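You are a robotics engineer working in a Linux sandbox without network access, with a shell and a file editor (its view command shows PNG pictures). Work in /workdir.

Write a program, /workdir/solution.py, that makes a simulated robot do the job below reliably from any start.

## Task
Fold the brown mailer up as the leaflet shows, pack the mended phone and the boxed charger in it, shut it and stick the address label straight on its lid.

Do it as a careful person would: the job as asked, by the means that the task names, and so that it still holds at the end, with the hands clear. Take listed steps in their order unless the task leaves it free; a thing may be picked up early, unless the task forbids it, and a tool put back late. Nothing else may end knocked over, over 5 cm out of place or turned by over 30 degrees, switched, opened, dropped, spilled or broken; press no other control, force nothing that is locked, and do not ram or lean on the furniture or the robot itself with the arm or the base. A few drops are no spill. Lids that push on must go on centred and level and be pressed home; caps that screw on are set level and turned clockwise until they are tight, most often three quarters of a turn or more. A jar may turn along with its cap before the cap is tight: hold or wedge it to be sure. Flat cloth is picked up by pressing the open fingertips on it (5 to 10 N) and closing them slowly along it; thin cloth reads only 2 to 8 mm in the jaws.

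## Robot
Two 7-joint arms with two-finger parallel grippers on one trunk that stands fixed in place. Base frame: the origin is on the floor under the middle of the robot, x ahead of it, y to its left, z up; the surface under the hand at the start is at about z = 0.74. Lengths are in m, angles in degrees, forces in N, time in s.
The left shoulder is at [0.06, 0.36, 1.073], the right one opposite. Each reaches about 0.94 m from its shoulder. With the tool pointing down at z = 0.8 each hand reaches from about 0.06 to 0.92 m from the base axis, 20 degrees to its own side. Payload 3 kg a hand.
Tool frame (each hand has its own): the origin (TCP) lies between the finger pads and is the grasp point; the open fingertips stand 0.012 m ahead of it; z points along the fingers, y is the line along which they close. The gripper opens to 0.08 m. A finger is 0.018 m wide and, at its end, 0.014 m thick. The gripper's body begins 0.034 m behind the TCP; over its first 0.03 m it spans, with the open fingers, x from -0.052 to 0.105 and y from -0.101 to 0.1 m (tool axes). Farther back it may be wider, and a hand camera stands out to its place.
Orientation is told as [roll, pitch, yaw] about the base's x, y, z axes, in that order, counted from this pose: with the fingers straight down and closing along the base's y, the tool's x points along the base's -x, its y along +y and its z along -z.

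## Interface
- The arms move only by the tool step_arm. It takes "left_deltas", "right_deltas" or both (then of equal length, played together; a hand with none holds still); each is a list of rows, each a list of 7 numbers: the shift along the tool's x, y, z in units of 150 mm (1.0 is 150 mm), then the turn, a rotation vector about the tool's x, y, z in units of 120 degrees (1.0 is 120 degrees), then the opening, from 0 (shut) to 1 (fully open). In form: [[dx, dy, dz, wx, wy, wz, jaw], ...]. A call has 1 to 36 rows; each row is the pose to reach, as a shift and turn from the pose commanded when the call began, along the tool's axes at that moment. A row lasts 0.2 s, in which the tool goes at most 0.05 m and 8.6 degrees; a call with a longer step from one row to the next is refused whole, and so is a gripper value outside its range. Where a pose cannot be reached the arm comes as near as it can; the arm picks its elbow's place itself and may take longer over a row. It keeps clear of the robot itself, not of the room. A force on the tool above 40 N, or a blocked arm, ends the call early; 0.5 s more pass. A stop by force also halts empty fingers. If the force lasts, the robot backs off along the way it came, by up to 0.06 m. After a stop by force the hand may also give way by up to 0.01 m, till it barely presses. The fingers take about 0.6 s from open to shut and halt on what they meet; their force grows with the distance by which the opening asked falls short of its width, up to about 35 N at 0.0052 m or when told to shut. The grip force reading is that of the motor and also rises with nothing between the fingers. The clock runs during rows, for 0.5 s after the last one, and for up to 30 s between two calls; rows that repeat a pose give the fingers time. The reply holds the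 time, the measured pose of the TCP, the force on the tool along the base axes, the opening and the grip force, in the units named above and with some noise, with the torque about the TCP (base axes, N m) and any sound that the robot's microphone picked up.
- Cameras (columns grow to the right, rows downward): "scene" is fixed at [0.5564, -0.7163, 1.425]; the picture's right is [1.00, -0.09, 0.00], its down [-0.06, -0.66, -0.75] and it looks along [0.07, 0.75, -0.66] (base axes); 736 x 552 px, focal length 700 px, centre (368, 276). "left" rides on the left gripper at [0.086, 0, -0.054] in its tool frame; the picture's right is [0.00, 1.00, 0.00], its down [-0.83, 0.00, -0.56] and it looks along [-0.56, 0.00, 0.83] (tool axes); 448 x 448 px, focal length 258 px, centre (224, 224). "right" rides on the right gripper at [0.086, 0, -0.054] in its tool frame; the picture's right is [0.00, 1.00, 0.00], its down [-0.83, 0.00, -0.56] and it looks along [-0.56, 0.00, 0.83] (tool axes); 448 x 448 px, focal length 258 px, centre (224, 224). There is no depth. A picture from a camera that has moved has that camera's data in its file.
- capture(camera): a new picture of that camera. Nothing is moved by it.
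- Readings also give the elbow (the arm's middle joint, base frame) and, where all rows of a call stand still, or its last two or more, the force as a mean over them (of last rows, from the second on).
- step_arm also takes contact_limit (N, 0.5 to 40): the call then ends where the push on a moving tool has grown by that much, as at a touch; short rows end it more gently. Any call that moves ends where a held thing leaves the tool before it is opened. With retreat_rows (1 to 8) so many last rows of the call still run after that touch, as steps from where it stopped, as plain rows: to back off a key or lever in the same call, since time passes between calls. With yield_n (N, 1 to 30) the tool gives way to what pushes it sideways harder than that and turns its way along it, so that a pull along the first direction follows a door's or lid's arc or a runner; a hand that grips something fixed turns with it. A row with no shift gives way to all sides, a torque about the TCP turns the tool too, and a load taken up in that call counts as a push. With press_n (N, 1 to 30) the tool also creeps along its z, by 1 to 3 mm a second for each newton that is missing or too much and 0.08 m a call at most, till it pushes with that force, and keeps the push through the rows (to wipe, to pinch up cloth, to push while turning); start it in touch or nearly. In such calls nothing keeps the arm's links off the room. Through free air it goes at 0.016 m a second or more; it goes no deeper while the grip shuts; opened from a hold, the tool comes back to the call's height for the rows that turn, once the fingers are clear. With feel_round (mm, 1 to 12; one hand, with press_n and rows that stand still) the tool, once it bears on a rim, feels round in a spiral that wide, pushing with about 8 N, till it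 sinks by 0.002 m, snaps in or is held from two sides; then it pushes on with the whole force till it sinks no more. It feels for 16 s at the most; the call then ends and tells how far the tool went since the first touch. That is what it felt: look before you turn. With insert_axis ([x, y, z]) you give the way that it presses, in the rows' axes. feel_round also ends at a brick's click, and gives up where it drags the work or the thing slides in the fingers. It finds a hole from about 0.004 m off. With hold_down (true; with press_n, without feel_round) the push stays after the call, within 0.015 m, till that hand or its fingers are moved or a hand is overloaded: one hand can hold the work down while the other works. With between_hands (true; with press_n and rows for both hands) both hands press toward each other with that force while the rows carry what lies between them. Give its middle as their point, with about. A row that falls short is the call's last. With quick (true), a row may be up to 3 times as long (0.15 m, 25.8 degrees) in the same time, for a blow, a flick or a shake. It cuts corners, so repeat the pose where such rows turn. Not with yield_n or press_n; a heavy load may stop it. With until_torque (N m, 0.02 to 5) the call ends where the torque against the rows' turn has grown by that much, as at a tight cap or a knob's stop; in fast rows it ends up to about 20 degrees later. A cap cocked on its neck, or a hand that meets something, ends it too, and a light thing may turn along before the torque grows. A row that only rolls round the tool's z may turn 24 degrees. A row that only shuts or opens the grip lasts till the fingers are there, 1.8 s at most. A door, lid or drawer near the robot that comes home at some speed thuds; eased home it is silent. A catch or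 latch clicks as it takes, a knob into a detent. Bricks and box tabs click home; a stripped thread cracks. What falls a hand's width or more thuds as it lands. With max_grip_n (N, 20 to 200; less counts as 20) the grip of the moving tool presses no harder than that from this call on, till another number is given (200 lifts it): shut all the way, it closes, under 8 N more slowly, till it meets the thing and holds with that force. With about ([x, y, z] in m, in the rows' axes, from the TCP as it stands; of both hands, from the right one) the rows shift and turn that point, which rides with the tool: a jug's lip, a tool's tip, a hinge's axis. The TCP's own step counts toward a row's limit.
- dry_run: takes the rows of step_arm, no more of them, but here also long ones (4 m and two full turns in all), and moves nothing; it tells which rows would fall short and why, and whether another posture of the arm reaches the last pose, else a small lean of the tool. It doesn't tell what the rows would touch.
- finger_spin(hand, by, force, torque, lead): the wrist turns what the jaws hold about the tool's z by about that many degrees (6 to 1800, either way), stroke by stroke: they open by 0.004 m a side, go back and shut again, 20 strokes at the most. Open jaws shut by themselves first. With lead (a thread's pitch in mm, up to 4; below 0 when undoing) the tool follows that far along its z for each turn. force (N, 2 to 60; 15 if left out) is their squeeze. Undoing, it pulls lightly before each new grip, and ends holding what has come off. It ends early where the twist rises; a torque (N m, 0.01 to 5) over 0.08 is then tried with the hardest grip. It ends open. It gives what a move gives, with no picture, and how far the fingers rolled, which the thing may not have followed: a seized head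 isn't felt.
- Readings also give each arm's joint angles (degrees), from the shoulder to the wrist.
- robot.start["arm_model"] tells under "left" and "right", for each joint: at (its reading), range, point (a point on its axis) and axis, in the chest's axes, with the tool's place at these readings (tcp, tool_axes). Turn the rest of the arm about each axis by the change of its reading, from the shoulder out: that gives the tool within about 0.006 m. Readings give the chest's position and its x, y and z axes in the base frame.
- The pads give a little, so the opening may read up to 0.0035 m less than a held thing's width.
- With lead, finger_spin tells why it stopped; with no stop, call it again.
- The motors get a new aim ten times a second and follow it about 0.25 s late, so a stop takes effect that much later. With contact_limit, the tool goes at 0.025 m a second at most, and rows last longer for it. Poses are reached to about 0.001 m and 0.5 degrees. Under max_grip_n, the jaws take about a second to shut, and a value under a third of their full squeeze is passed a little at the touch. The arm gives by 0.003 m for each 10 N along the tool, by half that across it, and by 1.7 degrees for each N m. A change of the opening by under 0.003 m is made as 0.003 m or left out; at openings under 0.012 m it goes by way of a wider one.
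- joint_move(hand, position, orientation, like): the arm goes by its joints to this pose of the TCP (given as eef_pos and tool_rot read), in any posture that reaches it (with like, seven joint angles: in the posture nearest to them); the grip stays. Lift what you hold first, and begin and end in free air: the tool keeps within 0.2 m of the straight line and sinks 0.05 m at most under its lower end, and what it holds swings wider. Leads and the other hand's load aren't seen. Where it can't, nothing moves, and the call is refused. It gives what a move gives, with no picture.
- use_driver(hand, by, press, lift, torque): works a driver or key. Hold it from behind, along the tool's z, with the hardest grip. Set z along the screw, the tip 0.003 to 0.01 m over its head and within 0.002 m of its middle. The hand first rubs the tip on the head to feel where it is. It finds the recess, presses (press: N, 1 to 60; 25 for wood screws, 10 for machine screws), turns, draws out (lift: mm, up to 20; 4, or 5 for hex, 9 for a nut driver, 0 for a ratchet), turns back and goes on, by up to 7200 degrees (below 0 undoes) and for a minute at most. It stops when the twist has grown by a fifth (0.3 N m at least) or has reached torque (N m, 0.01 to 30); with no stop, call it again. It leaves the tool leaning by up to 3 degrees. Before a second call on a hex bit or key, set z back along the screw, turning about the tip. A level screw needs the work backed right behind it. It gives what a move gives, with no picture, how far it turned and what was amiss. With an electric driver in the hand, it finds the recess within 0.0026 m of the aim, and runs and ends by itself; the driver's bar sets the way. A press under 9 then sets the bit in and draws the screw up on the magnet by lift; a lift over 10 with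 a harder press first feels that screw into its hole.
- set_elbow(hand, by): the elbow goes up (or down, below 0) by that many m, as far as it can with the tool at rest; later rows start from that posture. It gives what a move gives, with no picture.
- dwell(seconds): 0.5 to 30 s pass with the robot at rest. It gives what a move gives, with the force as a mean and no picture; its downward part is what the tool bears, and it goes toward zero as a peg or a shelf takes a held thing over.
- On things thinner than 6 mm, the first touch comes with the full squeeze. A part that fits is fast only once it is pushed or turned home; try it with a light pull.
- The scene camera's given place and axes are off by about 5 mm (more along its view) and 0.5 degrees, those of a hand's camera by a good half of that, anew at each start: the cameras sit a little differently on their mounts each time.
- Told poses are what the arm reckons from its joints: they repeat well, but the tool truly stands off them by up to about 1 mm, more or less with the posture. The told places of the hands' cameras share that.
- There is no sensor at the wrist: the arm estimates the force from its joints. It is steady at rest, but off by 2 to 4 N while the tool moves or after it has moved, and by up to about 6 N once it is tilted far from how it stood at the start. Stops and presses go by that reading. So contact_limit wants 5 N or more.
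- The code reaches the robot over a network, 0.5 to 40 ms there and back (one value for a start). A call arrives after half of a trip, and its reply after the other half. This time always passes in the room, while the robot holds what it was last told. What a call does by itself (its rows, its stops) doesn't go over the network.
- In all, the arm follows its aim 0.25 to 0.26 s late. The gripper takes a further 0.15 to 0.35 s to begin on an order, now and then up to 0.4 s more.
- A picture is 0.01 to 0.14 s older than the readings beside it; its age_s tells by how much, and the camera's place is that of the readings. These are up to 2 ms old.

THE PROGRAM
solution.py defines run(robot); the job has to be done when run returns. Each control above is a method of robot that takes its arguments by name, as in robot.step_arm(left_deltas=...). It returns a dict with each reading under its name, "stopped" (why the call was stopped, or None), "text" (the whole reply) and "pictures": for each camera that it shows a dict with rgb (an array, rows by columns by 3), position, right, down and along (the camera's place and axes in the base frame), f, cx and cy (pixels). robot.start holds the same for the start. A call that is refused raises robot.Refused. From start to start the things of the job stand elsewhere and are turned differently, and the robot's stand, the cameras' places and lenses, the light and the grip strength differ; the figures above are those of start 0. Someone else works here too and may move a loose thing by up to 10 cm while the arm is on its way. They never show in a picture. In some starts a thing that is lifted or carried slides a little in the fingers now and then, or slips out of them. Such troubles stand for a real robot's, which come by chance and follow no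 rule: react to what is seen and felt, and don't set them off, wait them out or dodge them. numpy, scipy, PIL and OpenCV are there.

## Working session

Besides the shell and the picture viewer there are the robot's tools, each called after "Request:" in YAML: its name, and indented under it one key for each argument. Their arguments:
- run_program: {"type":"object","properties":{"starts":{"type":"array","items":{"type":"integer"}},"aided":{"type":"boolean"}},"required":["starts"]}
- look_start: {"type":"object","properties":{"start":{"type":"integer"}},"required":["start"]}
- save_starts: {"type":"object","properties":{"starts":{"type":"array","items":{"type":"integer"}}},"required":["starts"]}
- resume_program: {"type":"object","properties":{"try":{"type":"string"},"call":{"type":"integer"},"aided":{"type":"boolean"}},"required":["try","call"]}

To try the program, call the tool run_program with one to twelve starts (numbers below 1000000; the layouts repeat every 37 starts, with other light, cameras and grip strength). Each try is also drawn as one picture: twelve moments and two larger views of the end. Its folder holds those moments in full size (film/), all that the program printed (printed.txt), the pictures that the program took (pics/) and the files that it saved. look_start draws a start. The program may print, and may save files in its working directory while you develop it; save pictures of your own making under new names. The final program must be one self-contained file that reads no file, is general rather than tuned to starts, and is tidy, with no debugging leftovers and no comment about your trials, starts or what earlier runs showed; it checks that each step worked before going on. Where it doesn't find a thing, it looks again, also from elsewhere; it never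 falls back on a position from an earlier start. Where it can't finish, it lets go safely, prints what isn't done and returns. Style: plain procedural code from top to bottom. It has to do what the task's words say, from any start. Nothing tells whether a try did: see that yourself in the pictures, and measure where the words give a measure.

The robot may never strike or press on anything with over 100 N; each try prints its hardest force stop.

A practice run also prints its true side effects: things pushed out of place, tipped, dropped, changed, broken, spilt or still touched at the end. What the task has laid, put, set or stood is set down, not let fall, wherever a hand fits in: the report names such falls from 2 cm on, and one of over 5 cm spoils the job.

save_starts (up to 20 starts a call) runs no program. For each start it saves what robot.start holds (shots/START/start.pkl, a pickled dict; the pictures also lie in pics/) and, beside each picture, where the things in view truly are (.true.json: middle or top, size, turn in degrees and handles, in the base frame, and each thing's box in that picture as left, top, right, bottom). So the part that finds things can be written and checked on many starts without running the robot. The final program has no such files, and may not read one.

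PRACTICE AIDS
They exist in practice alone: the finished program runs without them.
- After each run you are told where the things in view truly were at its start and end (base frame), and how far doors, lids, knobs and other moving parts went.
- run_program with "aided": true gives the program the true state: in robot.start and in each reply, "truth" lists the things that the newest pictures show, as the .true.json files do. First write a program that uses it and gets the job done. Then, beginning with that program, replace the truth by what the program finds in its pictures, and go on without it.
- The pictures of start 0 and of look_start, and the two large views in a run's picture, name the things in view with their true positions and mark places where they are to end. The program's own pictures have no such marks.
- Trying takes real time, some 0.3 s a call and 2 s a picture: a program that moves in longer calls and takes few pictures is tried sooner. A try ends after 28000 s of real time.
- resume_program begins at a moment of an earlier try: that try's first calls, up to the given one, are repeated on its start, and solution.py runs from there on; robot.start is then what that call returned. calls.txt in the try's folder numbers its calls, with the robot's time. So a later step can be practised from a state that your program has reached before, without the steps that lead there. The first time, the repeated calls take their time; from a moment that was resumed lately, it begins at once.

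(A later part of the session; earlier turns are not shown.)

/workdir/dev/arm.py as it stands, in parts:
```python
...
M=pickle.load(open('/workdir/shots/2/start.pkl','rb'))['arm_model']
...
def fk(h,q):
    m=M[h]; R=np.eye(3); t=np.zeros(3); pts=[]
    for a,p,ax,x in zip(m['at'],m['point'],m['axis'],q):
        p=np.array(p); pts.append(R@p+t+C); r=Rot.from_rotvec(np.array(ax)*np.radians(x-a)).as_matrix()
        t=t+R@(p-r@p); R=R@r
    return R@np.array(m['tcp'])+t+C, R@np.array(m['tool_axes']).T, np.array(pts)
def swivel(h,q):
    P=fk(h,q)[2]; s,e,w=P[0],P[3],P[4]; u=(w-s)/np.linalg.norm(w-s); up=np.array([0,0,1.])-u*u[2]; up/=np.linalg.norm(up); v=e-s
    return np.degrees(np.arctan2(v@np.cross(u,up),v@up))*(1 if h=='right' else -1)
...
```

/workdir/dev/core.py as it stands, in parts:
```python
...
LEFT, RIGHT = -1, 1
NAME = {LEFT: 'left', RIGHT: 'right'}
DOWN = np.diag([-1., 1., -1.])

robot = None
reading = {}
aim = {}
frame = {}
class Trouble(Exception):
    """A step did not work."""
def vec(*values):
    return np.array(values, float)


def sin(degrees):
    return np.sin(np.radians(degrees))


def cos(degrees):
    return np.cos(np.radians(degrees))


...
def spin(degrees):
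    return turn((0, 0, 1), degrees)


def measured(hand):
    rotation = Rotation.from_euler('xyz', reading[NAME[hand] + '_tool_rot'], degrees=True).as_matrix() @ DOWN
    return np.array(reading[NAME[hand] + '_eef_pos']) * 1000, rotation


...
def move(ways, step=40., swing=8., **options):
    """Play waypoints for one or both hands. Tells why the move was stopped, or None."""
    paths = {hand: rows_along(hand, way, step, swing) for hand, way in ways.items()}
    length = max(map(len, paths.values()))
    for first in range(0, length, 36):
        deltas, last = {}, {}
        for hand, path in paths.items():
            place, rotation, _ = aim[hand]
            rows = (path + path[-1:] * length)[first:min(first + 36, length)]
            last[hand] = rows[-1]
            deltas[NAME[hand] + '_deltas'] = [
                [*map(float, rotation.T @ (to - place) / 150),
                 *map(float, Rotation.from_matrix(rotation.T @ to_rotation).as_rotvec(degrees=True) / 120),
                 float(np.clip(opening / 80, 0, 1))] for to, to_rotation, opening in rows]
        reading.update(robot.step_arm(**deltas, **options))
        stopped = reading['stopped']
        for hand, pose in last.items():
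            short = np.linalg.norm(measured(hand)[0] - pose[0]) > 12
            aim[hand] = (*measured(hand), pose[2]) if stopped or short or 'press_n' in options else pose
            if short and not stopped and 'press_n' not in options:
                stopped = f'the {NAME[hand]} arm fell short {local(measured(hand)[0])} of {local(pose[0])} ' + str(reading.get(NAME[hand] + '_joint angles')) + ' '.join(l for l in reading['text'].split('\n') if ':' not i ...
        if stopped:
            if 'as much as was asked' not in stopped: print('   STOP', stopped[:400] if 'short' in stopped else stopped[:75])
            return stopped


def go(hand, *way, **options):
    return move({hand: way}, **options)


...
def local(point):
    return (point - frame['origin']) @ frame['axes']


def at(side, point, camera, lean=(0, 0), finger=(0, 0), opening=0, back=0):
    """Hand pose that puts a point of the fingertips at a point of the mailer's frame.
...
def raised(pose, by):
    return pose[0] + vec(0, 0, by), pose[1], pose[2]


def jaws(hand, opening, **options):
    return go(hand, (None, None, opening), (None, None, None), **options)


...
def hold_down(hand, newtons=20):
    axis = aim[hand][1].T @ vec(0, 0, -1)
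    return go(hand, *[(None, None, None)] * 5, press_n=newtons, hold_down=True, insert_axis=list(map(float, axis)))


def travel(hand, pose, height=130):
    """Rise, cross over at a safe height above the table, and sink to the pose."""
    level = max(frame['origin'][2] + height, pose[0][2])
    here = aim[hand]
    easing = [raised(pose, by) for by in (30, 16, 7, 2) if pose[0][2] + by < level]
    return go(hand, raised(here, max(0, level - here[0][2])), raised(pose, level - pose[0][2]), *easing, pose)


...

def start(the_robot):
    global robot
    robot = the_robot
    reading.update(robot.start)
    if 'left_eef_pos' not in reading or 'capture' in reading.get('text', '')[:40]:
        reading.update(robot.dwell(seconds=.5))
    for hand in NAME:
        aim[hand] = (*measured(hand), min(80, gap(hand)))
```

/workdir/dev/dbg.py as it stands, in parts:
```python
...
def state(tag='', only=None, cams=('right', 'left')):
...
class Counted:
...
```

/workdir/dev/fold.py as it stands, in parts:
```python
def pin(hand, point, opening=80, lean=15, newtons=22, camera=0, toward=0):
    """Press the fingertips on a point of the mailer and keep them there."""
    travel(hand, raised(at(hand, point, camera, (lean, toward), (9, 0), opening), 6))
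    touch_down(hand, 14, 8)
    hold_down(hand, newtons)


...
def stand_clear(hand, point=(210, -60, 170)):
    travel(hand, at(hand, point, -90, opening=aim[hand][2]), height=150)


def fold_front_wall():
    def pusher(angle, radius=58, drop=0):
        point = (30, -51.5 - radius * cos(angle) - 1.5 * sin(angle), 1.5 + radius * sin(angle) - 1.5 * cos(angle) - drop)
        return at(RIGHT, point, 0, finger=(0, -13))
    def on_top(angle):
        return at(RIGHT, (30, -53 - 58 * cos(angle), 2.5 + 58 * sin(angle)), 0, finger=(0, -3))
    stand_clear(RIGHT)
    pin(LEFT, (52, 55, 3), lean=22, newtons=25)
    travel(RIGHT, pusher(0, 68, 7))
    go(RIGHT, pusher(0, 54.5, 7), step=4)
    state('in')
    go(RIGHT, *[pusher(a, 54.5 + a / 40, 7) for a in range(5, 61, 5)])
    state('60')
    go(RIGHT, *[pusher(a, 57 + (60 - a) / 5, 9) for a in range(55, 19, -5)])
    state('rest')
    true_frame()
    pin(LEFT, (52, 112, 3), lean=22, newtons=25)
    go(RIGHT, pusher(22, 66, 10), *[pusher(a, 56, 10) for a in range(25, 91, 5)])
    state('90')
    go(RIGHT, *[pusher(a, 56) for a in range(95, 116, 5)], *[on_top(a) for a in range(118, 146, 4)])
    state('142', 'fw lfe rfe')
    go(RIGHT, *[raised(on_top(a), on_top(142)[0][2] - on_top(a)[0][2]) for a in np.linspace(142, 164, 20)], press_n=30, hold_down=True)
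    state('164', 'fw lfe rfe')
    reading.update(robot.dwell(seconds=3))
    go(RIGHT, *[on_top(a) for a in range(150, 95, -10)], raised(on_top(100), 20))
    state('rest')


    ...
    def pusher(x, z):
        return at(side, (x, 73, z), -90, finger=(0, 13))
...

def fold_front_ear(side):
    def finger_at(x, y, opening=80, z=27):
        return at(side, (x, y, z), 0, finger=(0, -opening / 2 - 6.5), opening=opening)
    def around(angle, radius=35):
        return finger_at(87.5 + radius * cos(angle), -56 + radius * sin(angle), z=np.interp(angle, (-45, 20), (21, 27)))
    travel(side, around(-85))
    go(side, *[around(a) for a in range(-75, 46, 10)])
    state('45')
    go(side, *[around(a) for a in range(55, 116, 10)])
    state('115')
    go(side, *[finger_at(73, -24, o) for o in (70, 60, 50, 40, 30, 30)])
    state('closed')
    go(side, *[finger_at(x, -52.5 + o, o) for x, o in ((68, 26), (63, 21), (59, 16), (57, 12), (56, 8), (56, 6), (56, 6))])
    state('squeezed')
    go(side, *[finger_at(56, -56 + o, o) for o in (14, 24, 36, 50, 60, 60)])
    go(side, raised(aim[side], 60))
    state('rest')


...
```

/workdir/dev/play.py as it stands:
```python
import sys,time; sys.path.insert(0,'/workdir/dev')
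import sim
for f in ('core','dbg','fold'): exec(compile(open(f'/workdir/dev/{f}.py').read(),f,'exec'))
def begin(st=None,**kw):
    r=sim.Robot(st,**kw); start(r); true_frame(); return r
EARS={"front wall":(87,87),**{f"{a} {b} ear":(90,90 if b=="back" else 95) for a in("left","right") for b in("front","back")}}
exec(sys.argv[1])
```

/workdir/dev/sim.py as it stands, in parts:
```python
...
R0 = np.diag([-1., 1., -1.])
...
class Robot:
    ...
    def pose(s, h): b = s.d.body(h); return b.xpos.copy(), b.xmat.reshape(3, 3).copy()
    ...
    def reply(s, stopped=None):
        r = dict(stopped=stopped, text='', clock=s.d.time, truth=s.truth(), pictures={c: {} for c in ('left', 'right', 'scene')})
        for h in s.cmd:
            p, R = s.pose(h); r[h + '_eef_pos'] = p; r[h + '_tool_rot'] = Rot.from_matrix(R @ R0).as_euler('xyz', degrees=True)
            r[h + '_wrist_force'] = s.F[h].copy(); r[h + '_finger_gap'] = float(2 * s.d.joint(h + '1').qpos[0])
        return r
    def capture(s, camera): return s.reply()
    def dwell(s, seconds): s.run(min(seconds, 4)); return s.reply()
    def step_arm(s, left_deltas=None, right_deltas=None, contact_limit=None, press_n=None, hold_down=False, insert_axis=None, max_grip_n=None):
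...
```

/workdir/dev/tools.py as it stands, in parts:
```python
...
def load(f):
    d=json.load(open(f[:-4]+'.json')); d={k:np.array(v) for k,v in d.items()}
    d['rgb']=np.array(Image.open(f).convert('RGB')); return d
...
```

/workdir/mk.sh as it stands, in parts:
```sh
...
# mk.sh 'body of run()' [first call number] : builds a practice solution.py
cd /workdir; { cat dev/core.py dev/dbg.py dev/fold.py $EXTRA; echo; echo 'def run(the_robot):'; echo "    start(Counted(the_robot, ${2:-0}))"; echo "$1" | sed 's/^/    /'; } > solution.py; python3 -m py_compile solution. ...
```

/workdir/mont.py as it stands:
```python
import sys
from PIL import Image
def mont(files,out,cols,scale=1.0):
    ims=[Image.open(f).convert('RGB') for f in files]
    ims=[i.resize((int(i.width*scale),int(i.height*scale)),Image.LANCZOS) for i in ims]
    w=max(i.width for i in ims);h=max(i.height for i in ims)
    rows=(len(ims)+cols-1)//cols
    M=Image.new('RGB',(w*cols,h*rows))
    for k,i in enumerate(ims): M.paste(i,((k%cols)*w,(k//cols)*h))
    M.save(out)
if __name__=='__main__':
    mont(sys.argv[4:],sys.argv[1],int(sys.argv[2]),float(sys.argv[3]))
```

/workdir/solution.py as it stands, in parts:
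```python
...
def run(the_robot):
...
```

```bash
cd /workdir
python3 - <<'E'
s=open('dev/fold.py').read()
a=s.index("    go(RIGHT, *[pusher(a, 56) for a in range(95, 116, 5)]"); b=s.index("    state('rest')",a)
s=s[:a]+"""    go(RIGHT, *[pusher(a, 56) for a in range(95, 111, 5)], *[on_top(a) for a in range(114, 131, 4)])
    state('130', 'fw lfe rfe')
    go(RIGHT, *[at(RIGHT, (30, y, local(aim[RIGHT][0])[2] - 12), 0) for y in np.linspace(-21, -16, 6)], *[(None, None, None)] * 24, press_n=30, hold_down=True)
    state('164', 'fw lfe rfe')
    go(RIGHT, *[pusher(a, 50) for a in range(140, 59, -10)])
"""+s[b:]
s=s.replace("at(RIGHT, (30, -53 - 58 * cos(angle), 2.5 + 58 * sin(angle)), 0, finger=(0, -3))","at(RIGHT, (30, -53 - 58 * cos(angle), 1 + 58 * sin(angle)), 0, finger=(0, 6))")
s=s.replace("pin(LEFT, (52, 55, 3)","pin(LEFT, (38, 55, 3)").replace("pin(LEFT, (52, 112, 3)","pin(LEFT, (38, 112, 3)")
s=s.replace("def fold_front_ear(side):",'''def grip_front_wall(side):
    travel(side, at(side, (58, -55, 38), 0, (12, -30), opening=50))
    jaws(side, 0)
    hold_down(side, 20)


def let_go(hand, opening=40):
    jaws(hand, opening)
    go(hand, raised(aim[hand], 50))


def fold_front_ear(side):''')
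open('dev/fold.py','w').write(s)
E
time python3 dev/play.py "
r=begin(angles={'left back ear':(90,90),'right back ear':(90,90)}); r.view.update(az=-30,el=20,c=(0,0,60),w=420); r.quiet=''
fold_front_wall(); stand_clear(RIGHT); true_frame(); grip_front_wall(LEFT); state('grip'); fold_front_ear(RIGHT); let_go(LEFT); stand_clear(LEFT); true_frame(); grip_front_wall(RIGHT); fold_front_ear(LEFT); let_go(RIGHT); state('end'); r.sheet(12,4)" | sed 's/.bea=90//g' | cut -c1-200
```

```text
in:   | d=(-0,0,1) dyaw=0 tilt=0 | L[ 3  0 25] R[  0 -11   0]   | L.pad+/bwa=12 L.pad-/base=13 R.pad-/fwa=11
60: fwa=58   | d=(-0,0,1) dyaw=0 tilt=0 | L[ 2  1 25] R[ 0 -4  2]   | L.pad+/bwa=12 L.pad-/base=13 R.pad-/fwa=10
rest: fwa=28   | d=(-0,0,1) dyaw=0 tilt=0 | L[ 1  1 25]   | L.pad+/bwa=12 L.pad-/base=13 R.pad-/fwa=6
90: fwa=88   | d=(-0,0,2) dyaw=0 tilt=0 | L[ 4  0 25]   | L.pad+/bwa=10 L.pad+/lid=13 L.pad-/bwa=13 L.pad-/base=10 R.pad-/fwa=4
130: fwa=128 lfea=-33 rfea=-33 | d=(0,1,1) dyaw=0 tilt=0 | L[ 2  3 25] R[0 4 7]   | L.pad+/lid=13 L.pad-/bwa=13 R.pad+/fwa=62 R.pad-/fwa=25 base/lfea=209 base/rfea=209 lfea/lowa=17 rfea/rowa=17
164: fwa=131 lfea=-34 rfea=-34 | d=(0,0,1) dyaw=0 tilt=0 | L[ 1  0 25] R[ 0 19 30]   | L.pad+/lid=13 L.pad-/bwa=13 R.pad+/fwa=43 R.pad-/fwa=20 base/lfea=33 base/rfea=33
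   STOP right hand: force passed its limit at 40 N
rest: fwa=129  lfea=-32  rfea=-32 | d=(0,0,1) dyaw=0 tilt=0 | L[ 1  0 25] R[ 0 -1  4]   | L.pad+/lid=13 L.pad-/bwa=13 R.pad+/fwa=22 R.pad-/fwa=15 base/lfea=33 base/rfea=33
grip: fwa=84  lfea=-24  rfea=-24 | d=(-0,1,2) dyaw=0 tilt=0 | L[ 3  0 20]   | L.pad+/fwa=36 L.pad+/lid=13 L.pad-/bwa=13 L.pad-/fwa=35 R.pad+/fwa=3 base/lfea=25 base/rfea=25
45: fwa=84  lfea=-24  rfea=66 | d=(-1,1,2) dyaw=0 tilt=0 | L[ 1  2 20]   | L.pad+/fwa=37 L.pad-/fwa=34 R.slant-/rfea=2
115: fwa=84  lfea=-24  rfea=139 | d=(-1,1,2) dyaw=1 tilt=0 | L[ 1  2 20]   | L.pad+/fwa=37 L.pad-/fwa=33 R.pad-/rfea=2 R.slant-/rfea=2
closed: fwa=84  lfea=-24  rfea=138 | d=(-1,1,2) dyaw=1 tilt=0 | L[ 0  2 20]   | L.pad+/fwa=37 L.pad-/fwa=33 R.pad-/rfea=1
squeezed: fwa=84  lfea=-24  rfea=179 | d=(-0,-0,2) dyaw=0 tilt=0 | L[ 0  0 20] R[1 4 0]   | L.pad+/fwa=37 L.pad-/fwa=34 R.pad-/rfea=5
rest: fwa=84  lfea=-24  rfea=113 | d=(-0,-0,2) dyaw=0 tilt=0 | L[ 0  1 20]   | L.pad+/fwa=37 L.pad-/fwa=34 R.pad-/rfea=4
45: fwa=84  lfea=66  rfea=112 | d=(1,1,2) dyaw=-0 tilt=0 | R[-1  2 20]   | L.pad+/fwa=17 L.pad-/fwa=13 L.slant+/lfea=2 R.pad+/fwa=35 R.pad-/fwa=37
115: fwa=84  lfea=139  rfea=112 | d=(1,1,2) dyaw=-0 tilt=0 | R[-1  2 20]   | L.pad+/lfea=2 L.slant+/lfea=2 R.pad+/fwa=33 R.pad-/fwa=37
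closed: fwa=84  lfea=139  rfea=112 | d=(1,1,2) dyaw=-0 tilt=0 | R[ 0  2 20]   | L.pad+/lfea=1 R.pad+/fwa=33 R.pad-/fwa=37
squeezed: fwa=84  lfea=179  rfea=112 | d=(0,0,2) dyaw=0 tilt=0 | L[-1  4  0] R[ 0  0 20]   | L.pad+/lfea=4 R.pad+/fwa=34 R.pad-/fwa=37
rest: fwa=84  lfea=113  rfea=112 | d=(0,0,2) dyaw=-0 tilt=0 | R[ 0  1 20]   | L.pad+/lfea=4 R.pad+/fwa=34 R.pad-/fwa=37
end: fwa=86  lfea=112  rfea=112 | d=(0,0,1) dyaw=-0 tilt=0 |    | R.pad+/fwa=13 R.pad-/fwa=17
real	0m22.972s
user	0m23.023s
sys	0m0.066s
```

```bash
cd /workdir; python3 - <<'E'
s=open('dev/fold.py').read()
s=s.replace("*[on_top(a) for a in range(114, 131, 4)])","*[raised(on_top(a), (114 - a) / 6) for a in range(114, 139, 4)])")
s=s.replace("*[at(RIGHT, (30, y, local(aim[RIGHT][0])[2] - 12), 0) for y in np.linspace(-21, -16, 6)], *[(None, None, None)] * 24,","*[(None, None, None)] * 30,")
open('dev/fold.py','w').write(s)
s=open('dev/core.py').read()
s=s.replace("""            if 'as much as was asked' not in stopped: print('   STOP', stopped[:400] if 'short' in stopped else stopped[:75])
""","""            if 'as much as was asked' not in stopped:
                print('   STOP', stopped[:400] if 'short' in stopped else stopped[:75])
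                if STRICT: state('stopped'); raise Trouble(stopped[:60])
""").replace("robot = None\n","robot = None\nSTRICT = True\n")
open('dev/core.py','w').write(s)
s=open('dev/play.py').read()
s=s.replace("def begin","STRICT=False\ndef begin")
open('dev/play.py','w').write(s)
E
cat > mk.sh <<'E'
#!/bin/bash
# mk.sh 'body of run()' [first call number] : builds a practice solution.py
cd /workdir; { cat dev/core.py dev/dbg.py dev/fold.py $EXTRA; echo; echo 'def run(the_robot):'; echo "    start(Counted(the_robot, ${2:-0}))"; echo '    try:'; echo "$1" | sed 's/^/        /'; echo '    except Trouble as t: print("TROUBLE", t)'; } > solution.py; python3 -m py_compile solution.py
E
./mk.sh "true_frame(); stand_clear(RIGHT); pin_side(RIGHT); true_frame(); flip_back_ear(LEFT); stand_clear(RIGHT); true_frame(); mark('front')
fold_front_wall()
stand_clear(RIGHT); true_frame(); mark('ears'); grip_front_wall(LEFT); true_frame(); fold_front_ear(RIGHT); let_go(LEFT)
stand_clear(LEFT); true_frame(); grip_front_wall(RIGHT); true_frame(); fold_front_ear(LEFT); let_go(RIGHT)
stand_clear(RIGHT); true_frame(); mark('side'); pin_side(LEFT); true_frame()
flip_inner_wall(RIGHT); stand_clear(LEFT); true_frame(); raise_back_wall(); true_frame(); pin_side(LEFT); true_frame(); lift_outer_wall(RIGHT); stand_clear(RIGHT); true_frame(); mark('hold'); hold_back_wall(); true_frame(); bend_lid_back(); mark('lock'); true_frame(); lock_side(RIGHT)" 37
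```

```text
(no output)
```

Request:
resume_program:
  try: "030_start2"
  call: 37
  aided: true

```text
start 2: the program ran to its end; ended at 115 s after 52 calls; force stops 1, the hardest at 40 N; side effects: parcel front is still touched; parcel back is still touched; parcel lid is still touched; picture: runs/031_start2/film.png
truly, at the start (base frame, m): brown mailer middle [0.515, -0.114, 0.741], turned -87.0 degrees; mended phone middle [0.464, 0.164, 0.748], turned -140.0 degrees; brown mailer inside top [0.519, -0.114, 0.743], turned -87.0 degrees; boxed charger middle [0.675, 0.098, 0.749], turned -34.0 degrees; address label middle [0.684, -0.37, 0.815], turned -94.0 degrees; brown mailer right inner wall middle [0.524, -0.298, 0.741], turned to -0.0 degrees (shut 90.0, open 0.0); brown mailer right wall top middle [0.522, -0.266, 0.741], turned to -0.0 degrees (shut 90.0, open 0.0); brown mailer right outer wall middle [0.521, -0.234, 0.741], turned to -0.0 degrees (shut 90.0, open 0.0); label feeder middle [0.729, -0.374, 0.777], turned -94.0 degrees; brown mailer right back ear middle [0.599, -0.22, 0.741], turned to 0.0 degrees (shut 90.0, open 0.0); keypad middle [0.615, 0.37, 0.756], turned -90.0 degrees; brown mailer right front ear middle [0.441, -0.228, 0.741], turned to -0.0 degrees (shut 90.0, open 0.0); brown mailer right lid wing middle [0.68, -0.207, 0.741], turned to 0.0 degrees (shut 90.0, open 0.0); brown mailer left lid wing middle [0.67, -0.006, 0.741], turned to 0.0 degrees (shut 90.0, open 0.0); brown mailer left inner wall middle [0.507, 0.07, 0.741], turned to -0.0 degrees (shut 90.0, open 0.0); brown mailer left back ear middle [0.589, -0.001, 0.741], turned to 0.0 degrees (shut 90.0, open 0.0)
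truly, at the end (base frame, m): brown mailer middle [0.466, -0.134, 0.741], turned -85.0 degrees; address label middle [0.684, -0.37, 0.815], turned -94.0 degrees; brown mailer front wall middle [0.436, -0.136, 0.76], turned to 140.1 degrees (shut 90.0, open 0.0); brown mailer back wall middle [0.546, -0.127, 0.741], turned to -0.0 degrees (shut 90.0, open 0.0); brown mailer lid middle [0.625, -0.121, 0.741], turned to 0.0 degrees (shut 90.0, open 0.0); brown mailer left back ear middle [0.537, -0.04, 0.764], turned to 88.0 degrees (shut 90.0, open 0.0); brown mailer right front ear middle [0.442, -0.246, 0.762], turned to -9.6 degrees (shut 90.0, open 0.0); brown mailer left lid wing middle [0.617, -0.021, 0.742], turned to 1.0 degrees (shut 90.0, open 0.0); brown mailer right outer wall middle [0.475, -0.253, 0.742], turned to 0.4 degrees (shut 90.0, open 0.0); brown mailer right back ear middle [0.552, -0.215, 0.764], turned to 88.0 degrees (shut 90.0, open 0.0); brown mailer tuck flap middle [0.7, -0.115, 0.742], turned to 0.1 degrees (shut 90.0, open 0.0); brown mailer left front ear middle [0.424, -0.027, 0.762], turned to -9.6 degrees (shut 90.0, open 0.0); brown mailer left outer wall middle [0.456, -0.014, 0.742], turned to 0.4 degrees (shut 90.0, open 0.0); brown mailer right lid wing middle [0.633, -0.221, 0.742], turned to 0.7 degrees (shut 90.0, open 0.0); label feeder middle [0.729, -0.374, 0.777], turned -94.0 degrees; leaflet middle [0.909, -0.186, 0.873], turned -91.0 degrees
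truly, parts that move: brown mailer right inner wall turns from 90 (shut) to 0 (open) degrees: -0 at the start, -0 to -0 on the way, -0 at the end; brown mailer right wall top turns from 90 (shut) to 0 (open) degrees: -0 at the start, -0 to 0.7 on the way, 0.6 at the end; brown mailer right outer wall turns from 90 (shut) to 0 (open) degrees: -0 at the start, -0.1 to 0.4 on the way, 0.4 at the end; brown mailer right back ear turns from 90 (shut) to 0 (open) degrees: 0 at the start, 0 to 172 on the way, 88 at the end; brown mailer right front ear turns from 90 (shut) to 0 (open) degrees: -0 at the start, -9.7 to 1.4 on the way, -9.6 at the end; brown mailer right lid wing turns from 90 (shut) to 0 (open) degrees: 0 at the start, 0 to 0.8 on the way, 0.7 at the end; brown mailer left lid wing turns from 90 (shut) to 0 (open) degrees: 0 at the start, 0 to 1.1 on the way, 1 at the end; brown mailer left inner wall turns from 90 (shut) to 0 (open) degrees: -0 at the start, -0 to -0 on the way, -0 at the end
in: rbea=88 | d=(0,1,2) dyaw=0 tilt=0 | L[-8 -2  0] R[ 2 -1 22]   
48: lbea=48 rbea=88 | d=(0,1,1) dyaw=0 tilt=0 | L[-7 -2  5] R[ 2  0 22]   
rest: lbea=20 rbea=88 | d=(0,1,1) dyaw=0 tilt=0 | L[ 1 -3  1] R[ 3 -1 22]   
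90: lbea=93 rbea=88 | d=(0,1,2) dyaw=0 tilt=0 | R[ 1  0 22]   
170: lbea=172 rbea=88 | d=(0,1,1) dyaw=0 tilt=0 | L[-5 -5  5] R[ 2  0 22]   
rest: lbea=88 rbea=88 | d=(0,1,1) dyaw=0 tilt=0 | R[ 2  0 22]   
== front @65
in: lbea=88 rbea=88 | d=(0,0,1) dyaw=0 tilt=0 | L[-4 -1 23] R[ 0 -7 -1]   
60: fwa=56 lbea=88 rbea=88 | d=(1,-0,1) dyaw=0 tilt=0 | L[-3 -1 25] R[ 1 -7 -1]   
rest: fwa=25 lbea=88 rbea=88 | d=(1,-0,1) dyaw=0 tilt=0 | L[-4 -2 25]   
90: fwa=89 lbea=88 rbea=88 | d=(-1,0,1) dyaw=0 tilt=0 | L[-3 -6 25] R[ 0 -5  0]   
   STOP stopped in row 11 (left hand): the force on the tool passed its limit at 40
stopped: fwa=140 lbea=88 lfea=-10 rbea=88 rfea=-10 | d=(2,15,1) dyaw=5 tilt=0 | L[-1 -3  2] R[ 1 -1  4]   
TROUBLE stopped in row 11 (left hand): the force on the tool passed
```

```bash
cd /workdir; head -27 runs/031_start2/printed.txt | tail -n +7 | sed 's/.bea=8[789]//g;s/ | d=/ /;s/dyaw=//;s/tilt=//' | cut -c1-130
```

```text
== front @65
in:   (0,0,1) 0 0 | L[-4 -1 23] R[ 0 -7 -1]   
60: fwa=56   (1,-0,1) 0 0 | L[-3 -1 25] R[ 1 -7 -1]   
rest: fwa=25   (1,-0,1) 0 0 | L[-4 -2 25]   
90: fwa=89   (-1,0,1) 0 0 | L[-3 -6 25] R[ 0 -5  0]   
   STOP stopped in row 11 (left hand): the force on the tool passed its limit at 40
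stopped: fwa=140  lfea=-10  rfea=-10 (2,15,1) 5 0 | L[-1 -3  2] R[ 1 -1  4]   
TROUBLE stopped in row 11 (left hand): the force on the tool passed 
```

```bash
cd /workdir; python3 - <<'E'
s=open('dev/fold.py').read()
a=s.index("    go(RIGHT, *[pusher(a, 56) for a in range(95, 111, 5)]"); b=s.index("    state('164'",a)
s=s[:a]+"""    go(RIGHT, *[pusher(a, 53, (a - 95) / 15) for a in range(95, 141, 5)])
    state('140', 'fw lfe rfe')
    level = aim[RIGHT][0][2]
    go(RIGHT, *[raised(pusher(a, 53), level - pusher(a, 53)[0][2]) for a in np.linspace(140, 160, 14)], *[(None, None, None)] * 16, press_n=30, hold_down=True)
"""+s[b:]
a=s.index("    def on_top"); b=s.index("    stand_clear(RIGHT)",a)
s=s[:a]+s[b:]
open('dev/fold.py','w').write(s)
E
./mk.sh "true_frame(); fold_front_wall()
stand_clear(RIGHT); true_frame(); mark('ears'); grip_front_wall(LEFT); true_frame(); fold_front_ear(RIGHT); let_go(LEFT)
stand_clear(LEFT); true_frame(); grip_front_wall(RIGHT); true_frame(); fold_front_ear(LEFT); let_go(RIGHT)
stand_clear(RIGHT); true_frame(); mark('side'); pin_side(LEFT); true_frame()
flip_inner_wall(RIGHT); stand_clear(LEFT); true_frame(); raise_back_wall(); true_frame(); pin_side(LEFT); true_frame(); lift_outer_wall(RIGHT); stand_clear(RIGHT); true_frame(); mark('hold'); hold_back_wall(); true_frame(); bend_lid_back(); mark('lock'); true_frame(); lock_side(RIGHT)" 65
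cat > pr.sh <<'E'
#!/bin/bash
# pr.sh [from] [to]: compact print of the newest run
f=$(ls -d /workdir/runs/* | tail -1)/printed.txt; sed -n "${1:-1},${2:-999}p" $f | sed 's/ .bea=8[789]//g;s/ | d=/ /;s/dyaw=//;s/tilt=//;s/  */ /g' | cut -c1-150
E
chmod +x pr.sh
```

```text
(no output)
```

Request:
resume_program:
  try: "031_start2"
  call: 65
  aided: true

```text
start 2: the program ran to its end; ended at 150 s after 50 calls; force stops 0; side effects: parcel front is still touched; parcel right front ear is still touched; picture: runs/032_start2/film.png
truly, at the start (base frame, m): brown mailer middle [0.515, -0.114, 0.741], turned -87.0 degrees; mended phone middle [0.464, 0.164, 0.748], turned -140.0 degrees; brown mailer inside top [0.519, -0.114, 0.743], turned -87.0 degrees; boxed charger middle [0.675, 0.098, 0.749], turned -34.0 degrees; address label middle [0.684, -0.37, 0.815], turned -94.0 degrees; brown mailer right inner wall middle [0.524, -0.298, 0.741], turned to -0.0 degrees (shut 90.0, open 0.0); brown mailer right wall top middle [0.522, -0.266, 0.741], turned to -0.0 degrees (shut 90.0, open 0.0); brown mailer right outer wall middle [0.521, -0.234, 0.741], turned to -0.0 degrees (shut 90.0, open 0.0); label feeder middle [0.729, -0.374, 0.777], turned -94.0 degrees; brown mailer right back ear middle [0.599, -0.22, 0.741], turned to 0.0 degrees (shut 90.0, open 0.0); keypad middle [0.615, 0.37, 0.756], turned -90.0 degrees; brown mailer right front ear middle [0.441, -0.228, 0.741], turned to -0.0 degrees (shut 90.0, open 0.0); brown mailer right lid wing middle [0.68, -0.207, 0.741], turned to 0.0 degrees (shut 90.0, open 0.0); brown mailer left lid wing middle [0.67, -0.006, 0.741], turned to 0.0 degrees (shut 90.0, open 0.0);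 brown mailer left inner wall middle [0.507, 0.07, 0.741], turned to -0.0 degrees (shut 90.0, open 0.0); brown mailer left back ear middle [0.589, -0.001, 0.741], turned to 0.0 degrees (shut 90.0, open 0.0)
truly, at the end (base frame, m): brown mailer middle [0.451, -0.132, 0.742], turned -90.0 degrees; mended phone middle [0.464, 0.164, 0.748], turned -140.0 degrees; brown mailer inside top [0.455, -0.132, 0.743], turned -90.0 degrees; brown mailer right front ear middle [0.41, -0.201, 0.77], turned to 144.3 degrees (shut 90.0, open 0.0); brown mailer left front ear middle [0.382, -0.027, 0.767], turned to -38.4 degrees (shut 90.0, open 0.0); brown mailer front wall middle [0.396, -0.132, 0.77], turned to 83.5 degrees (shut 90.0, open 0.0); brown mailer right outer wall middle [0.452, -0.252, 0.742], turned to 0.0 degrees (shut 90.0, open 0.0); brown mailer left outer wall middle [0.451, -0.012, 0.742], turned to 0.1 degrees (shut 90.0, open 0.0); brown mailer right wall top middle [0.452, -0.284, 0.742], turned to 0.7 degrees (shut 90.0, open 0.0); brown mailer right inner wall middle [0.452, -0.316, 0.742], turned to -0.0 degrees (shut 90.0, open 0.0); brown mailer right back ear middle [0.53, -0.22, 0.764], turned to 88.0 degrees (shut 90.0, open 0.0); brown mailer left back ear middle [0.53, -0.044, 0.764], turned to 87.9 degrees (shut 90.0, open 0.0); brown mailer back wall middle [0.532, -0.132, 0.742], turned to -0.0 degrees (shut 90.0, open 0.0); brown mailer right lid wing middle [0.611, -0.232, 0.742], turned to 0.8 degrees (shut 90.0, open 0.0); brown mailer left lid wing middle [0.61, -0.031, 0.742], turned to 1.0 degrees (shut 90.0, open 0.0); brown mailer lid middle [0.611, -0.131, 0.742], turned to -0.0 degrees (shut 90.0, open 0.0)
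truly, parts that move: brown mailer right inner wall turns from 90 (shut) to 0 (open) degrees: -0 at the start, -0 to -0 on the way, -0 at the end; brown mailer right wall top turns from 90 (shut) to 0 (open) degrees: -0 at the start, -0 to 0.7 on the way, 0.7 at the end; brown mailer right outer wall turns from 90 (shut) to 0 (open) degrees: -0 at the start, -0.1 to 0.2 on the way, 0 at the end; brown mailer right back ear turns from 90 (shut) to 0 (open) degrees: 0 at the start, 0 to 88.2 on the way, 88 at the end; brown mailer right front ear turns from 90 (shut) to 0 (open) degrees: -0 at the start, -78.8 to 144.3 on the way, 144.3 at the end; brown mailer right lid wing turns from 90 (shut) to 0 (open) degrees: 0 at the start, 0 to 0.8 on the way, 0.8 at the end; brown mailer left lid wing turns from 90 (shut) to 0 (open) degrees: 0 at the start, 0 to 1.1 on the way, 1 at the end; brown mailer left inner wall turns from 90 (shut) to 0 (open) degrees: -0 at the start, -0 to -0 on the way, -0 at the end
in: lbea=88 rbea=88 | d=(0,0,1) dyaw=0 tilt=0 | L[-5 -3 25] R[-3 -4 -2]   
60: fwa=54 lbea=88 rbea=88 | d=(1,-0,1) dyaw=0 tilt=0 | L[-4 -2 24] R[ 2 -8  1]   
rest: fwa=24 lbea=88 rbea=88 | d=(1,1,1) dyaw=0 tilt=0 | L[-5 -3 26]   
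90: fwa=88 lbea=88 rbea=88 | d=(-0,-1,1) dyaw=0 tilt=0 | L[-6 -7 26] R[-1 -5  2]   
140: fwa=138 lfea=-3 rfea=-3 | d=(0,0,2) dyaw=0 tilt=1 | L[-5 -6 25] R[ 2 -9  4]   
164: fwa=164 lfea=-79 rfea=-79 | d=(0,0,1) dyaw=0 tilt=0 | L[-4 -4 24] R[  4 -14  26]   
rest: fwa=92 lbea=88 lfea=-38 rbea=88 rfea=-38 | d=(0,0,2) dyaw=0 tilt=0 | L[-4 -5 25]   
== ears @98
45: fwa=84 lbea=88 lfea=-38 rbea=88 rfea=70 | d=(0,0,2) dyaw=0 tilt=0 | L[-3 -2 20]   
115: fwa=84 lbea=88 lfea=-38 rbea=88 rfea=137 | d=(0,0,2) dyaw=0 tilt=0 | L[-3 -2 20]   
closed: fwa=84 lbea=88 lfea=-38 rbea=88 rfea=141 | d=(0,0,2) dyaw=0 tilt=0 | L[-3 -2 20]   
   STOP the right arm fell short [ 73.1 -47.2  30.1] of [ 56. -56.  39.] [-129.5, -18.7, 162.5, 155.2, 37.9, 9.2, -93.8]left_still pressing with: 20 right hand out of reach, approached as far as the arm can: row 1 (row 1: the arm would meet the other arm; short by 0.005 m and 0.0 degrees) right joints allow a turn about the tool's z of: [0.0, -110.0]
stopped: fwa=84 lbea=88 lfea=-38 rbea=88 rfea=144 | d=(0,0,2) dyaw=0 tilt=0 | L[-3 -2 20] R[-1  0 -3]   
TROUBLE the right arm fell short [ 73.1 -47.2  30.1] of [ 56. -56.
```

```bash
cd /workdir; ./pr.sh 5 20
```

```text
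140: fwa=138 lfea=-3 rfea=-3 (0,0,2) 0 1 | L[-5 -6 25] R[ 2 -9 4] 
164: fwa=164 lfea=-79 rfea=-79 (0,0,1) 0 0 | L[-4 -4 24] R[ 4 -14 26] 
rest: fwa=92 lfea=-38 rfea=-38 (0,0,2) 0 0 | L[-4 -5 25] 
== ears @98
45: fwa=84 lfea=-38 rfea=70 (0,0,2) 0 0 | L[-3 -2 20] 
115: fwa=84 lfea=-38 rfea=137 (0,0,2) 0 0 | L[-3 -2 20] 
closed: fwa=84 lfea=-38 rfea=141 (0,0,2) 0 0 | L[-3 -2 20] 
 STOP the right arm fell short [ 73.1 -47.2 30.1] of [ 56. -56. 39.] [-129.5, -18.7, 162.5, 155.2, 37.9, 9.2, -93.8]left_still pressing with: 20 right
stopped: fwa=84 lfea=-38 rfea=144 (0,0,2) 0 0 | L[-3 -2 20] R[-1 0 -3] 
TROUBLE the right arm fell short [ 73.1 -47.2 30.1] of [ 56. -56. 
```

```bash
cd /workdir; cat dev/arm.py; python3 -c "
import pickle; s=pickle.load(open('shots/2/start.pkl','rb')); m=s['arm_model']['right']
print(m.keys())
for j in m['joints']: print(j)
print({k:v for k,v in m.items() if k!='joints'})"; python3 mont.py view/a.png 2 0.8 runs/032_start2/film/07* runs/032_start2/film/11*
```

```text
import numpy as np, pickle
from scipy.spatial.transform import Rotation as Rot
from scipy.optimize import least_squares
M=pickle.load(open('/workdir/shots/2/start.pkl','rb'))['arm_model']
C=np.array([0,0,1.073])
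def fk(h,q):
    m=M[h]; R=np.eye(3); t=np.zeros(3); pts=[]
    for a,p,ax,x in zip(m['at'],m['point'],m['axis'],q):
        p=np.array(p); pts.append(R@p+t+C); r=Rot.from_rotvec(np.array(ax)*np.radians(x-a)).as_matrix()
        t=t+R@(p-r@p); R=R@r
    return R@np.array(m['tcp'])+t+C, R@np.array(m['tool_axes']).T, np.array(pts)
def swivel(h,q):
    P=fk(h,q)[2]; s,e,w=P[0],P[3],P[4]; u=(w-s)/np.linalg.norm(w-s); up=np.array([0,0,1.])-u*u[2]; up/=np.linalg.norm(up); v=e-s
    return np.degrees(np.arctan2(v@np.cross(u,up),v@up))*(1 if h=='right' else -1)
def ik(h,p,R,sw,q0):
    def f(q):
        a,b,_=fk(h,q); return np.r_[(a-p)*1000,Rot.from_matrix(b@R.T).as_rotvec(degrees=True),swivel(h,q)-sw]
    r=least_squares(f,q0); return r.x,r.cost
dict_keys(['at', 'range', 'point', 'axis', 'slides', 'tcp', 'tool_axes'])Traceback (most recent call last):
  File "<string>", line 4, in <module>
    for j in m['joints']: print(j)
             ~^^^^^^^^^^
KeyError: 'joints'
```

View /workdir/view/a.png

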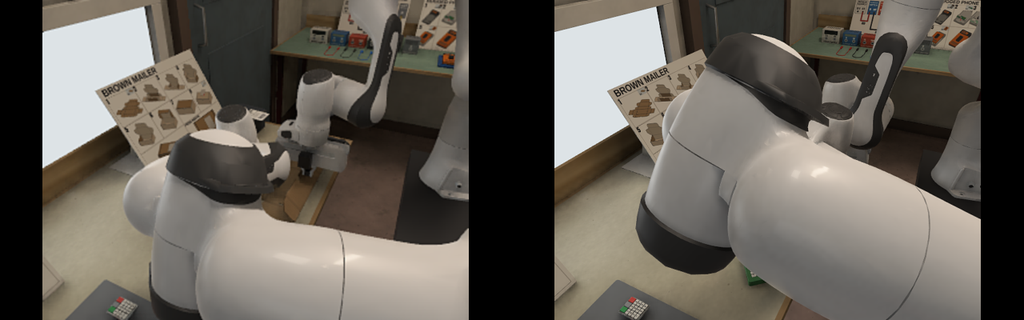

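```bash
cd /workdir; python3 - <<'E'
import sys; sys.path.insert(0,'dev')
from arm import *
np.set_printoptions(precision=3,suppress=True,linewidth=160)
m=M['right']
for k in ('at','range','point','axis'): print(k,np.array(m[k]).round(3).tolist())
print(m['tcp'],m['tool_axes'])
for q in ([-129.5, -18.7, 162.5, 155.2, 37.9, 9.2, -93.8],[-70,55,75,140,-80,60,55],[-112.9, -35.6, 128.9, 134.3, 51.8, 34.3, -115.0]):
    p,R,P=fk('right',q); print(p,swivel('right',q)); print(P[[0,3,4,6]].round(3).tolist())
E
```

```text
at [0.41, -8.77, 3.5, 127.18, 0.61, 61.55, 3.58]
range [[-164.0, 164.0], [-99.0, 99.0], [-164.0, 164.0], [6.0, 174.0], [-164.0, 164.0], [-33.0, 179.0], [-209.0, 119.0]]
point [[0.06, -0.36, 0.0], [0.06, -0.36, 0.0], [0.012, -0.36, 0.312], [0.093, -0.355, 0.325], [0.469, -0.33, 0.215], [0.469, -0.33, 0.215], [0.557, -0.325, 0.108]]
axis [[0.0, 0.0, 1.0], [-0.007, 1.0, 0.0], [-0.152, -0.001, 0.988], [-0.067, 0.998, -0.009], [0.878, 0.055, -0.476], [-0.062, 0.998, 0.0], [0.001, 0.0, -1.0]]
[0.5573, -0.3248, 0.0077] [[-1.0, 0.0001, -0.0006], [0.0001, 1.0, 0.0001], [0.0006, 0.0001, -1.0]]
[ 0.404 -0.205  0.77 ] -5.7969735992026985
[[0.06, -0.36, 1.073], [0.191, -0.24, 1.347], [0.317, -0.198, 0.978], [0.404, -0.204, 0.87]]
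[ 0.501 -0.288  0.819] 52.68074760448167
[[0.06, -0.36, 1.073], [0.228, -0.588, 1.237], [0.457, -0.343, 1.033], [0.499, -0.277, 0.918]]
[ 0.541 -0.274  0.801] -27.276078777130994
[[0.06, -0.36, 1.073], [0.207, -0.177, 1.3], [0.464, -0.233, 1.008], [0.542, -0.273, 0.901]]
```

```bash
cd /workdir; cat > dev/near.py <<'E'
import sys; sys.path.insert(0,'/workdir/dev')
from arm import *
exec(open('/workdir/dev/core.py').read())
np.set_printoptions(precision=0,suppress=True,linewidth=160)
def nearest(h,p,R,like):
    def f(q):
        a,b,_=fk(h,q); return np.r_[(a-p)*1e4,Rot.from_matrix(b@R.T).as_rotvec(degrees=True)*30,(q-like)*.3]
    return least_squares(f,like).x
if __name__=='__main__':
  for o in ((450,-130),(600,-100),(500,50)):
    frame.update(origin=vec(*o,740),axes=spin(-90))
    for side in (1,-1):
      for pt,cam,lean in (((130,0,130),0,(20,0)),((56,-56,130),0,(0,0)),((93,-12,130),-90,(35,0)),((87,10,130),-90,(28,-90)),((150,73,130),-90,(0,0))):
        p,R,_=at(side,pt,cam,lean); q=nearest(NAME[side],p/1000,R,np.array([-70,55,75,140,-80,60,55.-(cam+90)]))
        print(side,q,round(swivel(NAME[side],q)),end=' ; ')
      print()
E
python3 dev/near.py | sed 's/\. / /g;s/  */ /g'
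```

```text
1 [-92 68 85 152 -70 52 -39.] 68 ; 1 [-75 56 93 154 -71 61 -15.] 56 ; 1 [-93 76 79 154 -70 44 46.] 76 ; 1 [ -80 59 89 158 -111 58 91.] 59 ; 1 [-75 57 84 137 -69 63 55.] 56 ; 
-1 [-44 66 79 134 -77 46 -6.] 64 ; -1 [-20 58 78 122 -67 64 4.] 56 ; -1 [-44 77 76 134 -88 36 87.] 74 ; -1 [-24 56 78 129 -98 67 109.] 54 ; -1 [-32 60 77 117 -67 66 76.] 58 ; 
1 [-67 71 80 124 -65 56 -44.] 69 ; 1 [-53 58 80 127 -68 64 -24.] 56 ; 1 [-70 81 79 126 -63 49 43.] 78 ; 1 [ -58 59 77 131 -104 53 82.] 57 ; 1 [-51 64 75 106 -67 70 48.] 60 ; 
-1 [-39 72 77 112 -68 53 -26.] 68 ; -1 [-20 64 74 104 -67 70 -13.] 60 ; -1 [-41 81 77 114 -71 42 62.] 75 ; -1 [ -25 63 73 112 -100 63 92.] 58 ; -1 [-24 69 73 90 -68 74 59.] 63 ; 
1 [-55 67 80 134 -72 48 -19.] 65 ; 1 [-34 57 80 128 -67 63 -5.] 55 ; 1 [-56 76 76 135 -78 37 70.] 73 ; 1 [ -39 56 79 133 -102 62 102.] 55 ; 1 [-41 60 77 117 -67 67 67.] 58 ; 
-1 [-72 67 82 141 -70 50 -31.] 66 ; -1 [-53 54 85 139 -68 61 -11.] 54 ; -1 [-73 77 78 143 -72 40 57.] 75 ; -1 [ -59 56 83 144 -106 58 96.] 56 ; -1 [-57 59 79 124 -68 65 60.] 57 ; 
```

```bash
cd /workdir
python3 - <<'E'
s=open('dev/core.py').read()
a=s.index("def travel"); b=s.index("def start")
s=s[:a]+'''def cross(hand, place, rotation):
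    """Swing the arm to a pose in free air, with the elbow out to the side and away from the other arm."""
    bearing = np.degrees(np.arctan2(rotation[0, 0], -hand * rotation[1, 0]))
    like = [-70, 55, 75, 140, -80, 60, float(np.clip(-35 - bearing, -200, 110))]
    angles = Rotation.from_matrix(rotation @ DOWN).as_euler('xyz', degrees=True)
    try:
        reading.update(robot.joint_move(hand=NAME[hand], position=list(map(float, place / 1000)),
                                        orientation=list(map(float, angles)), like=like))
        aim[hand] = (*measured(hand), aim[hand][2])
        if reading['stopped']: print('   JM', reading['stopped'][:200])
    except robot.Refused as why:
        print('   REFUSED', str(why)[:200])


def travel(hand, pose, height=150):
    """Rise, cross over at a safe height above the table, and sink to the pose."""
    level = max(frame['origin'][2] + height, pose[0][2])
    go(hand, raised(aim[hand], max(0, level - aim[hand][0][2])), (None, None, pose[2]))
    above = raised(pose, level - pose[0][2])
    cross(hand, *above[:2])
    easing = [raised(pose, by) for by in (30, 16, 7, 2) if pose[0][2] + by < level]
    return go(hand, above, *easing, pose)


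'''+s[b:]
open('dev/core.py','w').write(s)
s=open('dev/sim.py').read()
s=s.replace("    def dwell(s","""    def joint_move(s, hand, position, orientation, like):
        s.cmd[hand][:2] = np.array(position), Rot.from_euler('xyz', orientation, degrees=True).as_matrix() @ R0; s.push[hand] = np.zeros(3); s.creep[hand] = np.zeros(3)
        stop = s.run(1.5, {hand: s.cmd[hand]}); s.run(.15); return s.reply(stop)
    def dwell(s""")
open('dev/sim.py','w').write(s)
s=open('dev/dbg.py').read()
s=s.replace("    E = ''\n","""    E = '' if 'sim' in vars(robot) else 'sw ' + ' '.join(f'{swivel(h):.0f}' for h in NAME)\n""")
s+='''
def swivel(h):
    sh = vec(60, -360 * h, 1073); w = measured(h)[0] - measured(h)[1][:, 2] * 208; u = (w - sh) / np.linalg.norm(w - sh); up = vec(0, 0, 1) - u * u[2]; up /= np.linalg.norm(up); v = vec(*reading[NAME[h] + '_elbow']) * 1000 - sh
    return np.degrees(np.arctan2(v @ np.cross(u, up), v @ up)) * h
'''
open('dev/dbg.py','w').write(s)
E
./mk.sh "true_frame(); stand_clear(RIGHT); grip_front_wall(LEFT); true_frame(); fold_front_ear(RIGHT); let_go(LEFT)
stand_clear(LEFT); true_frame(); grip_front_wall(RIGHT); true_frame(); fold_front_ear(LEFT); let_go(RIGHT)
stand_clear(RIGHT); true_frame(); mark('side'); pin_side(LEFT); true_frame()
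flip_inner_wall(RIGHT); stand_clear(LEFT); true_frame(); raise_back_wall(); true_frame(); pin_side(LEFT); true_frame(); lift_outer_wall(RIGHT); stand_clear(RIGHT); true_frame(); mark('hold'); hold_back_wall(); true_frame(); bend_lid_back(); mark('lock'); true_frame(); lock_side(RIGHT)" 98
```

```text
(no output)
```

Request:
resume_program:
  try: "032_start2"
  call: 98
  aided: true

```text
start 2: the program ran to its end; ended at 149 s after 15 calls; force stops 0; side effects: parcel front is still touched; picture: runs/033_start2/film.png
truly, at the start (base frame, m): brown mailer middle [0.515, -0.114, 0.741], turned -87.0 degrees; mended phone middle [0.464, 0.164, 0.748], turned -140.0 degrees; brown mailer inside top [0.519, -0.114, 0.743], turned -87.0 degrees; boxed charger middle [0.675, 0.098, 0.749], turned -34.0 degrees; address label middle [0.684, -0.37, 0.815], turned -94.0 degrees; brown mailer right inner wall middle [0.524, -0.298, 0.741], turned to -0.0 degrees (shut 90.0, open 0.0); brown mailer right wall top middle [0.522, -0.266, 0.741], turned to -0.0 degrees (shut 90.0, open 0.0); brown mailer right outer wall middle [0.521, -0.234, 0.741], turned to -0.0 degrees (shut 90.0, open 0.0); label feeder middle [0.729, -0.374, 0.777], turned -94.0 degrees; brown mailer right back ear middle [0.599, -0.22, 0.741], turned to 0.0 degrees (shut 90.0, open 0.0); keypad middle [0.615, 0.37, 0.756], turned -90.0 degrees; brown mailer right front ear middle [0.441, -0.228, 0.741], turned to -0.0 degrees (shut 90.0, open 0.0); brown mailer right lid wing middle [0.68, -0.207, 0.741], turned to 0.0 degrees (shut 90.0, open 0.0); brown mailer left lid wing middle [0.67, -0.006, 0.741], turned to 0.0 degrees (shut 90.0, open 0.0); brown mailer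 left inner wall middle [0.507, 0.07, 0.741], turned to -0.0 degrees (shut 90.0, open 0.0); brown mailer left back ear middle [0.589, -0.001, 0.741], turned to 0.0 degrees (shut 90.0, open 0.0)
truly, at the end (base frame, m): brown mailer middle [0.452, -0.132, 0.742], turned -90.0 degrees; mended phone middle [0.464, 0.164, 0.748], turned -140.0 degrees; brown mailer inside top [0.456, -0.132, 0.743], turned -90.0 degrees; address label middle [0.684, -0.37, 0.815], turned -94.0 degrees; brown mailer left front ear middle [0.383, -0.028, 0.767], turned to -38.4 degrees (shut 90.0, open 0.0); brown mailer front wall middle [0.398, -0.132, 0.77], turned to 83.8 degrees (shut 90.0, open 0.0); brown mailer right front ear middle [0.385, -0.238, 0.767], turned to -38.4 degrees (shut 90.0, open 0.0); brown mailer left outer wall middle [0.452, -0.012, 0.742], turned to 0.1 degrees (shut 90.0, open 0.0); brown mailer left wall top middle [0.451, 0.02, 0.742], turned to 0.7 degrees (shut 90.0, open 0.0); brown mailer left inner wall middle [0.451, 0.052, 0.742], turned to -0.0 degrees (shut 90.0, open 0.0); brown mailer back wall middle [0.533, -0.131, 0.742], turned to -0.0 degrees (shut 90.0, open 0.0); brown mailer right outer wall middle [0.453, -0.252, 0.742], turned to 0.0 degrees (shut 90.0, open 0.0); brown mailer right wall top middle [0.454, -0.284, 0.742], turned to 0.7 degrees (shut 90.0, open 0.0); brown mailer right inner wall middle [0.454, -0.316, 0.742], turned to -0.0 degrees (shut 90.0, open 0.0); brown mailer right back ear middle [0.532, -0.22, 0.764], turned to 88.0 degrees (shut 90.0, open 0.0); brown mailer lid middle [0.612, -0.131, 0.742], turned to 0.0 degrees (shut 90.0, open 0.0)
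truly, parts that move: brown mailer right inner wall turns from 90 (shut) to 0 (open) degrees: -0 at the start, -0 to -0 on the way, -0 at the end; brown mailer right wall top turns from 90 (shut) to 0 (open) degrees: -0 at the start, -0 to 0.7 on the way, 0.7 at the end; brown mailer right outer wall turns from 90 (shut) to 0 (open) degrees: -0 at the start, -0 to 0.2 on the way, 0 at the end; brown mailer right back ear turns from 90 (shut) to 0 (open) degrees: 0 at the start, 0 to 88.1 on the way, 88 at the end; brown mailer right front ear turns from 90 (shut) to 0 (open) degrees: -0 at the start, -78.8 to 1.4 on the way, -38.4 at the end; brown mailer right lid wing turns from 90 (shut) to 0 (open) degrees: 0 at the start, 0 to 0.8 on the way, 0.8 at the end; brown mailer left lid wing turns from 90 (shut) to 0 (open) degrees: 0 at the start, 0 to 1 on the way, 1 at the end; brown mailer left inner wall turns from 90 (shut) to 0 (open) degrees: -0 at the start, -0 to -0 on the way, -0 at the end
   REFUSED it found no way there; nothing moved
   STOP the right arm fell short [  90.7 -137.3   69.1] of [  90.6 -137.4   33. ] [-68.9, 2.8, 89.8, 173.8, -22.6, 6.8, -46.6]left_still pressing with: 20 right hand out of reach, approached as far as the arm can: row 15 (row 15: joint 4 at its end (1 is at the shoulder); short by 0.006 m and 0.0 degrees) right joints allow a turn about the tool's z of: [160.0, -10.0]
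stopped: fwa=84 lbea=88 lfea=-38 rbea=88 rfea=-38 | d=(0,0,2) dyaw=0 tilt=0 | L[-4 -2 20] sw 59 5  
TROUBLE the right arm fell short [  90.7 -137.3   69.1] of [  90.6 -
```

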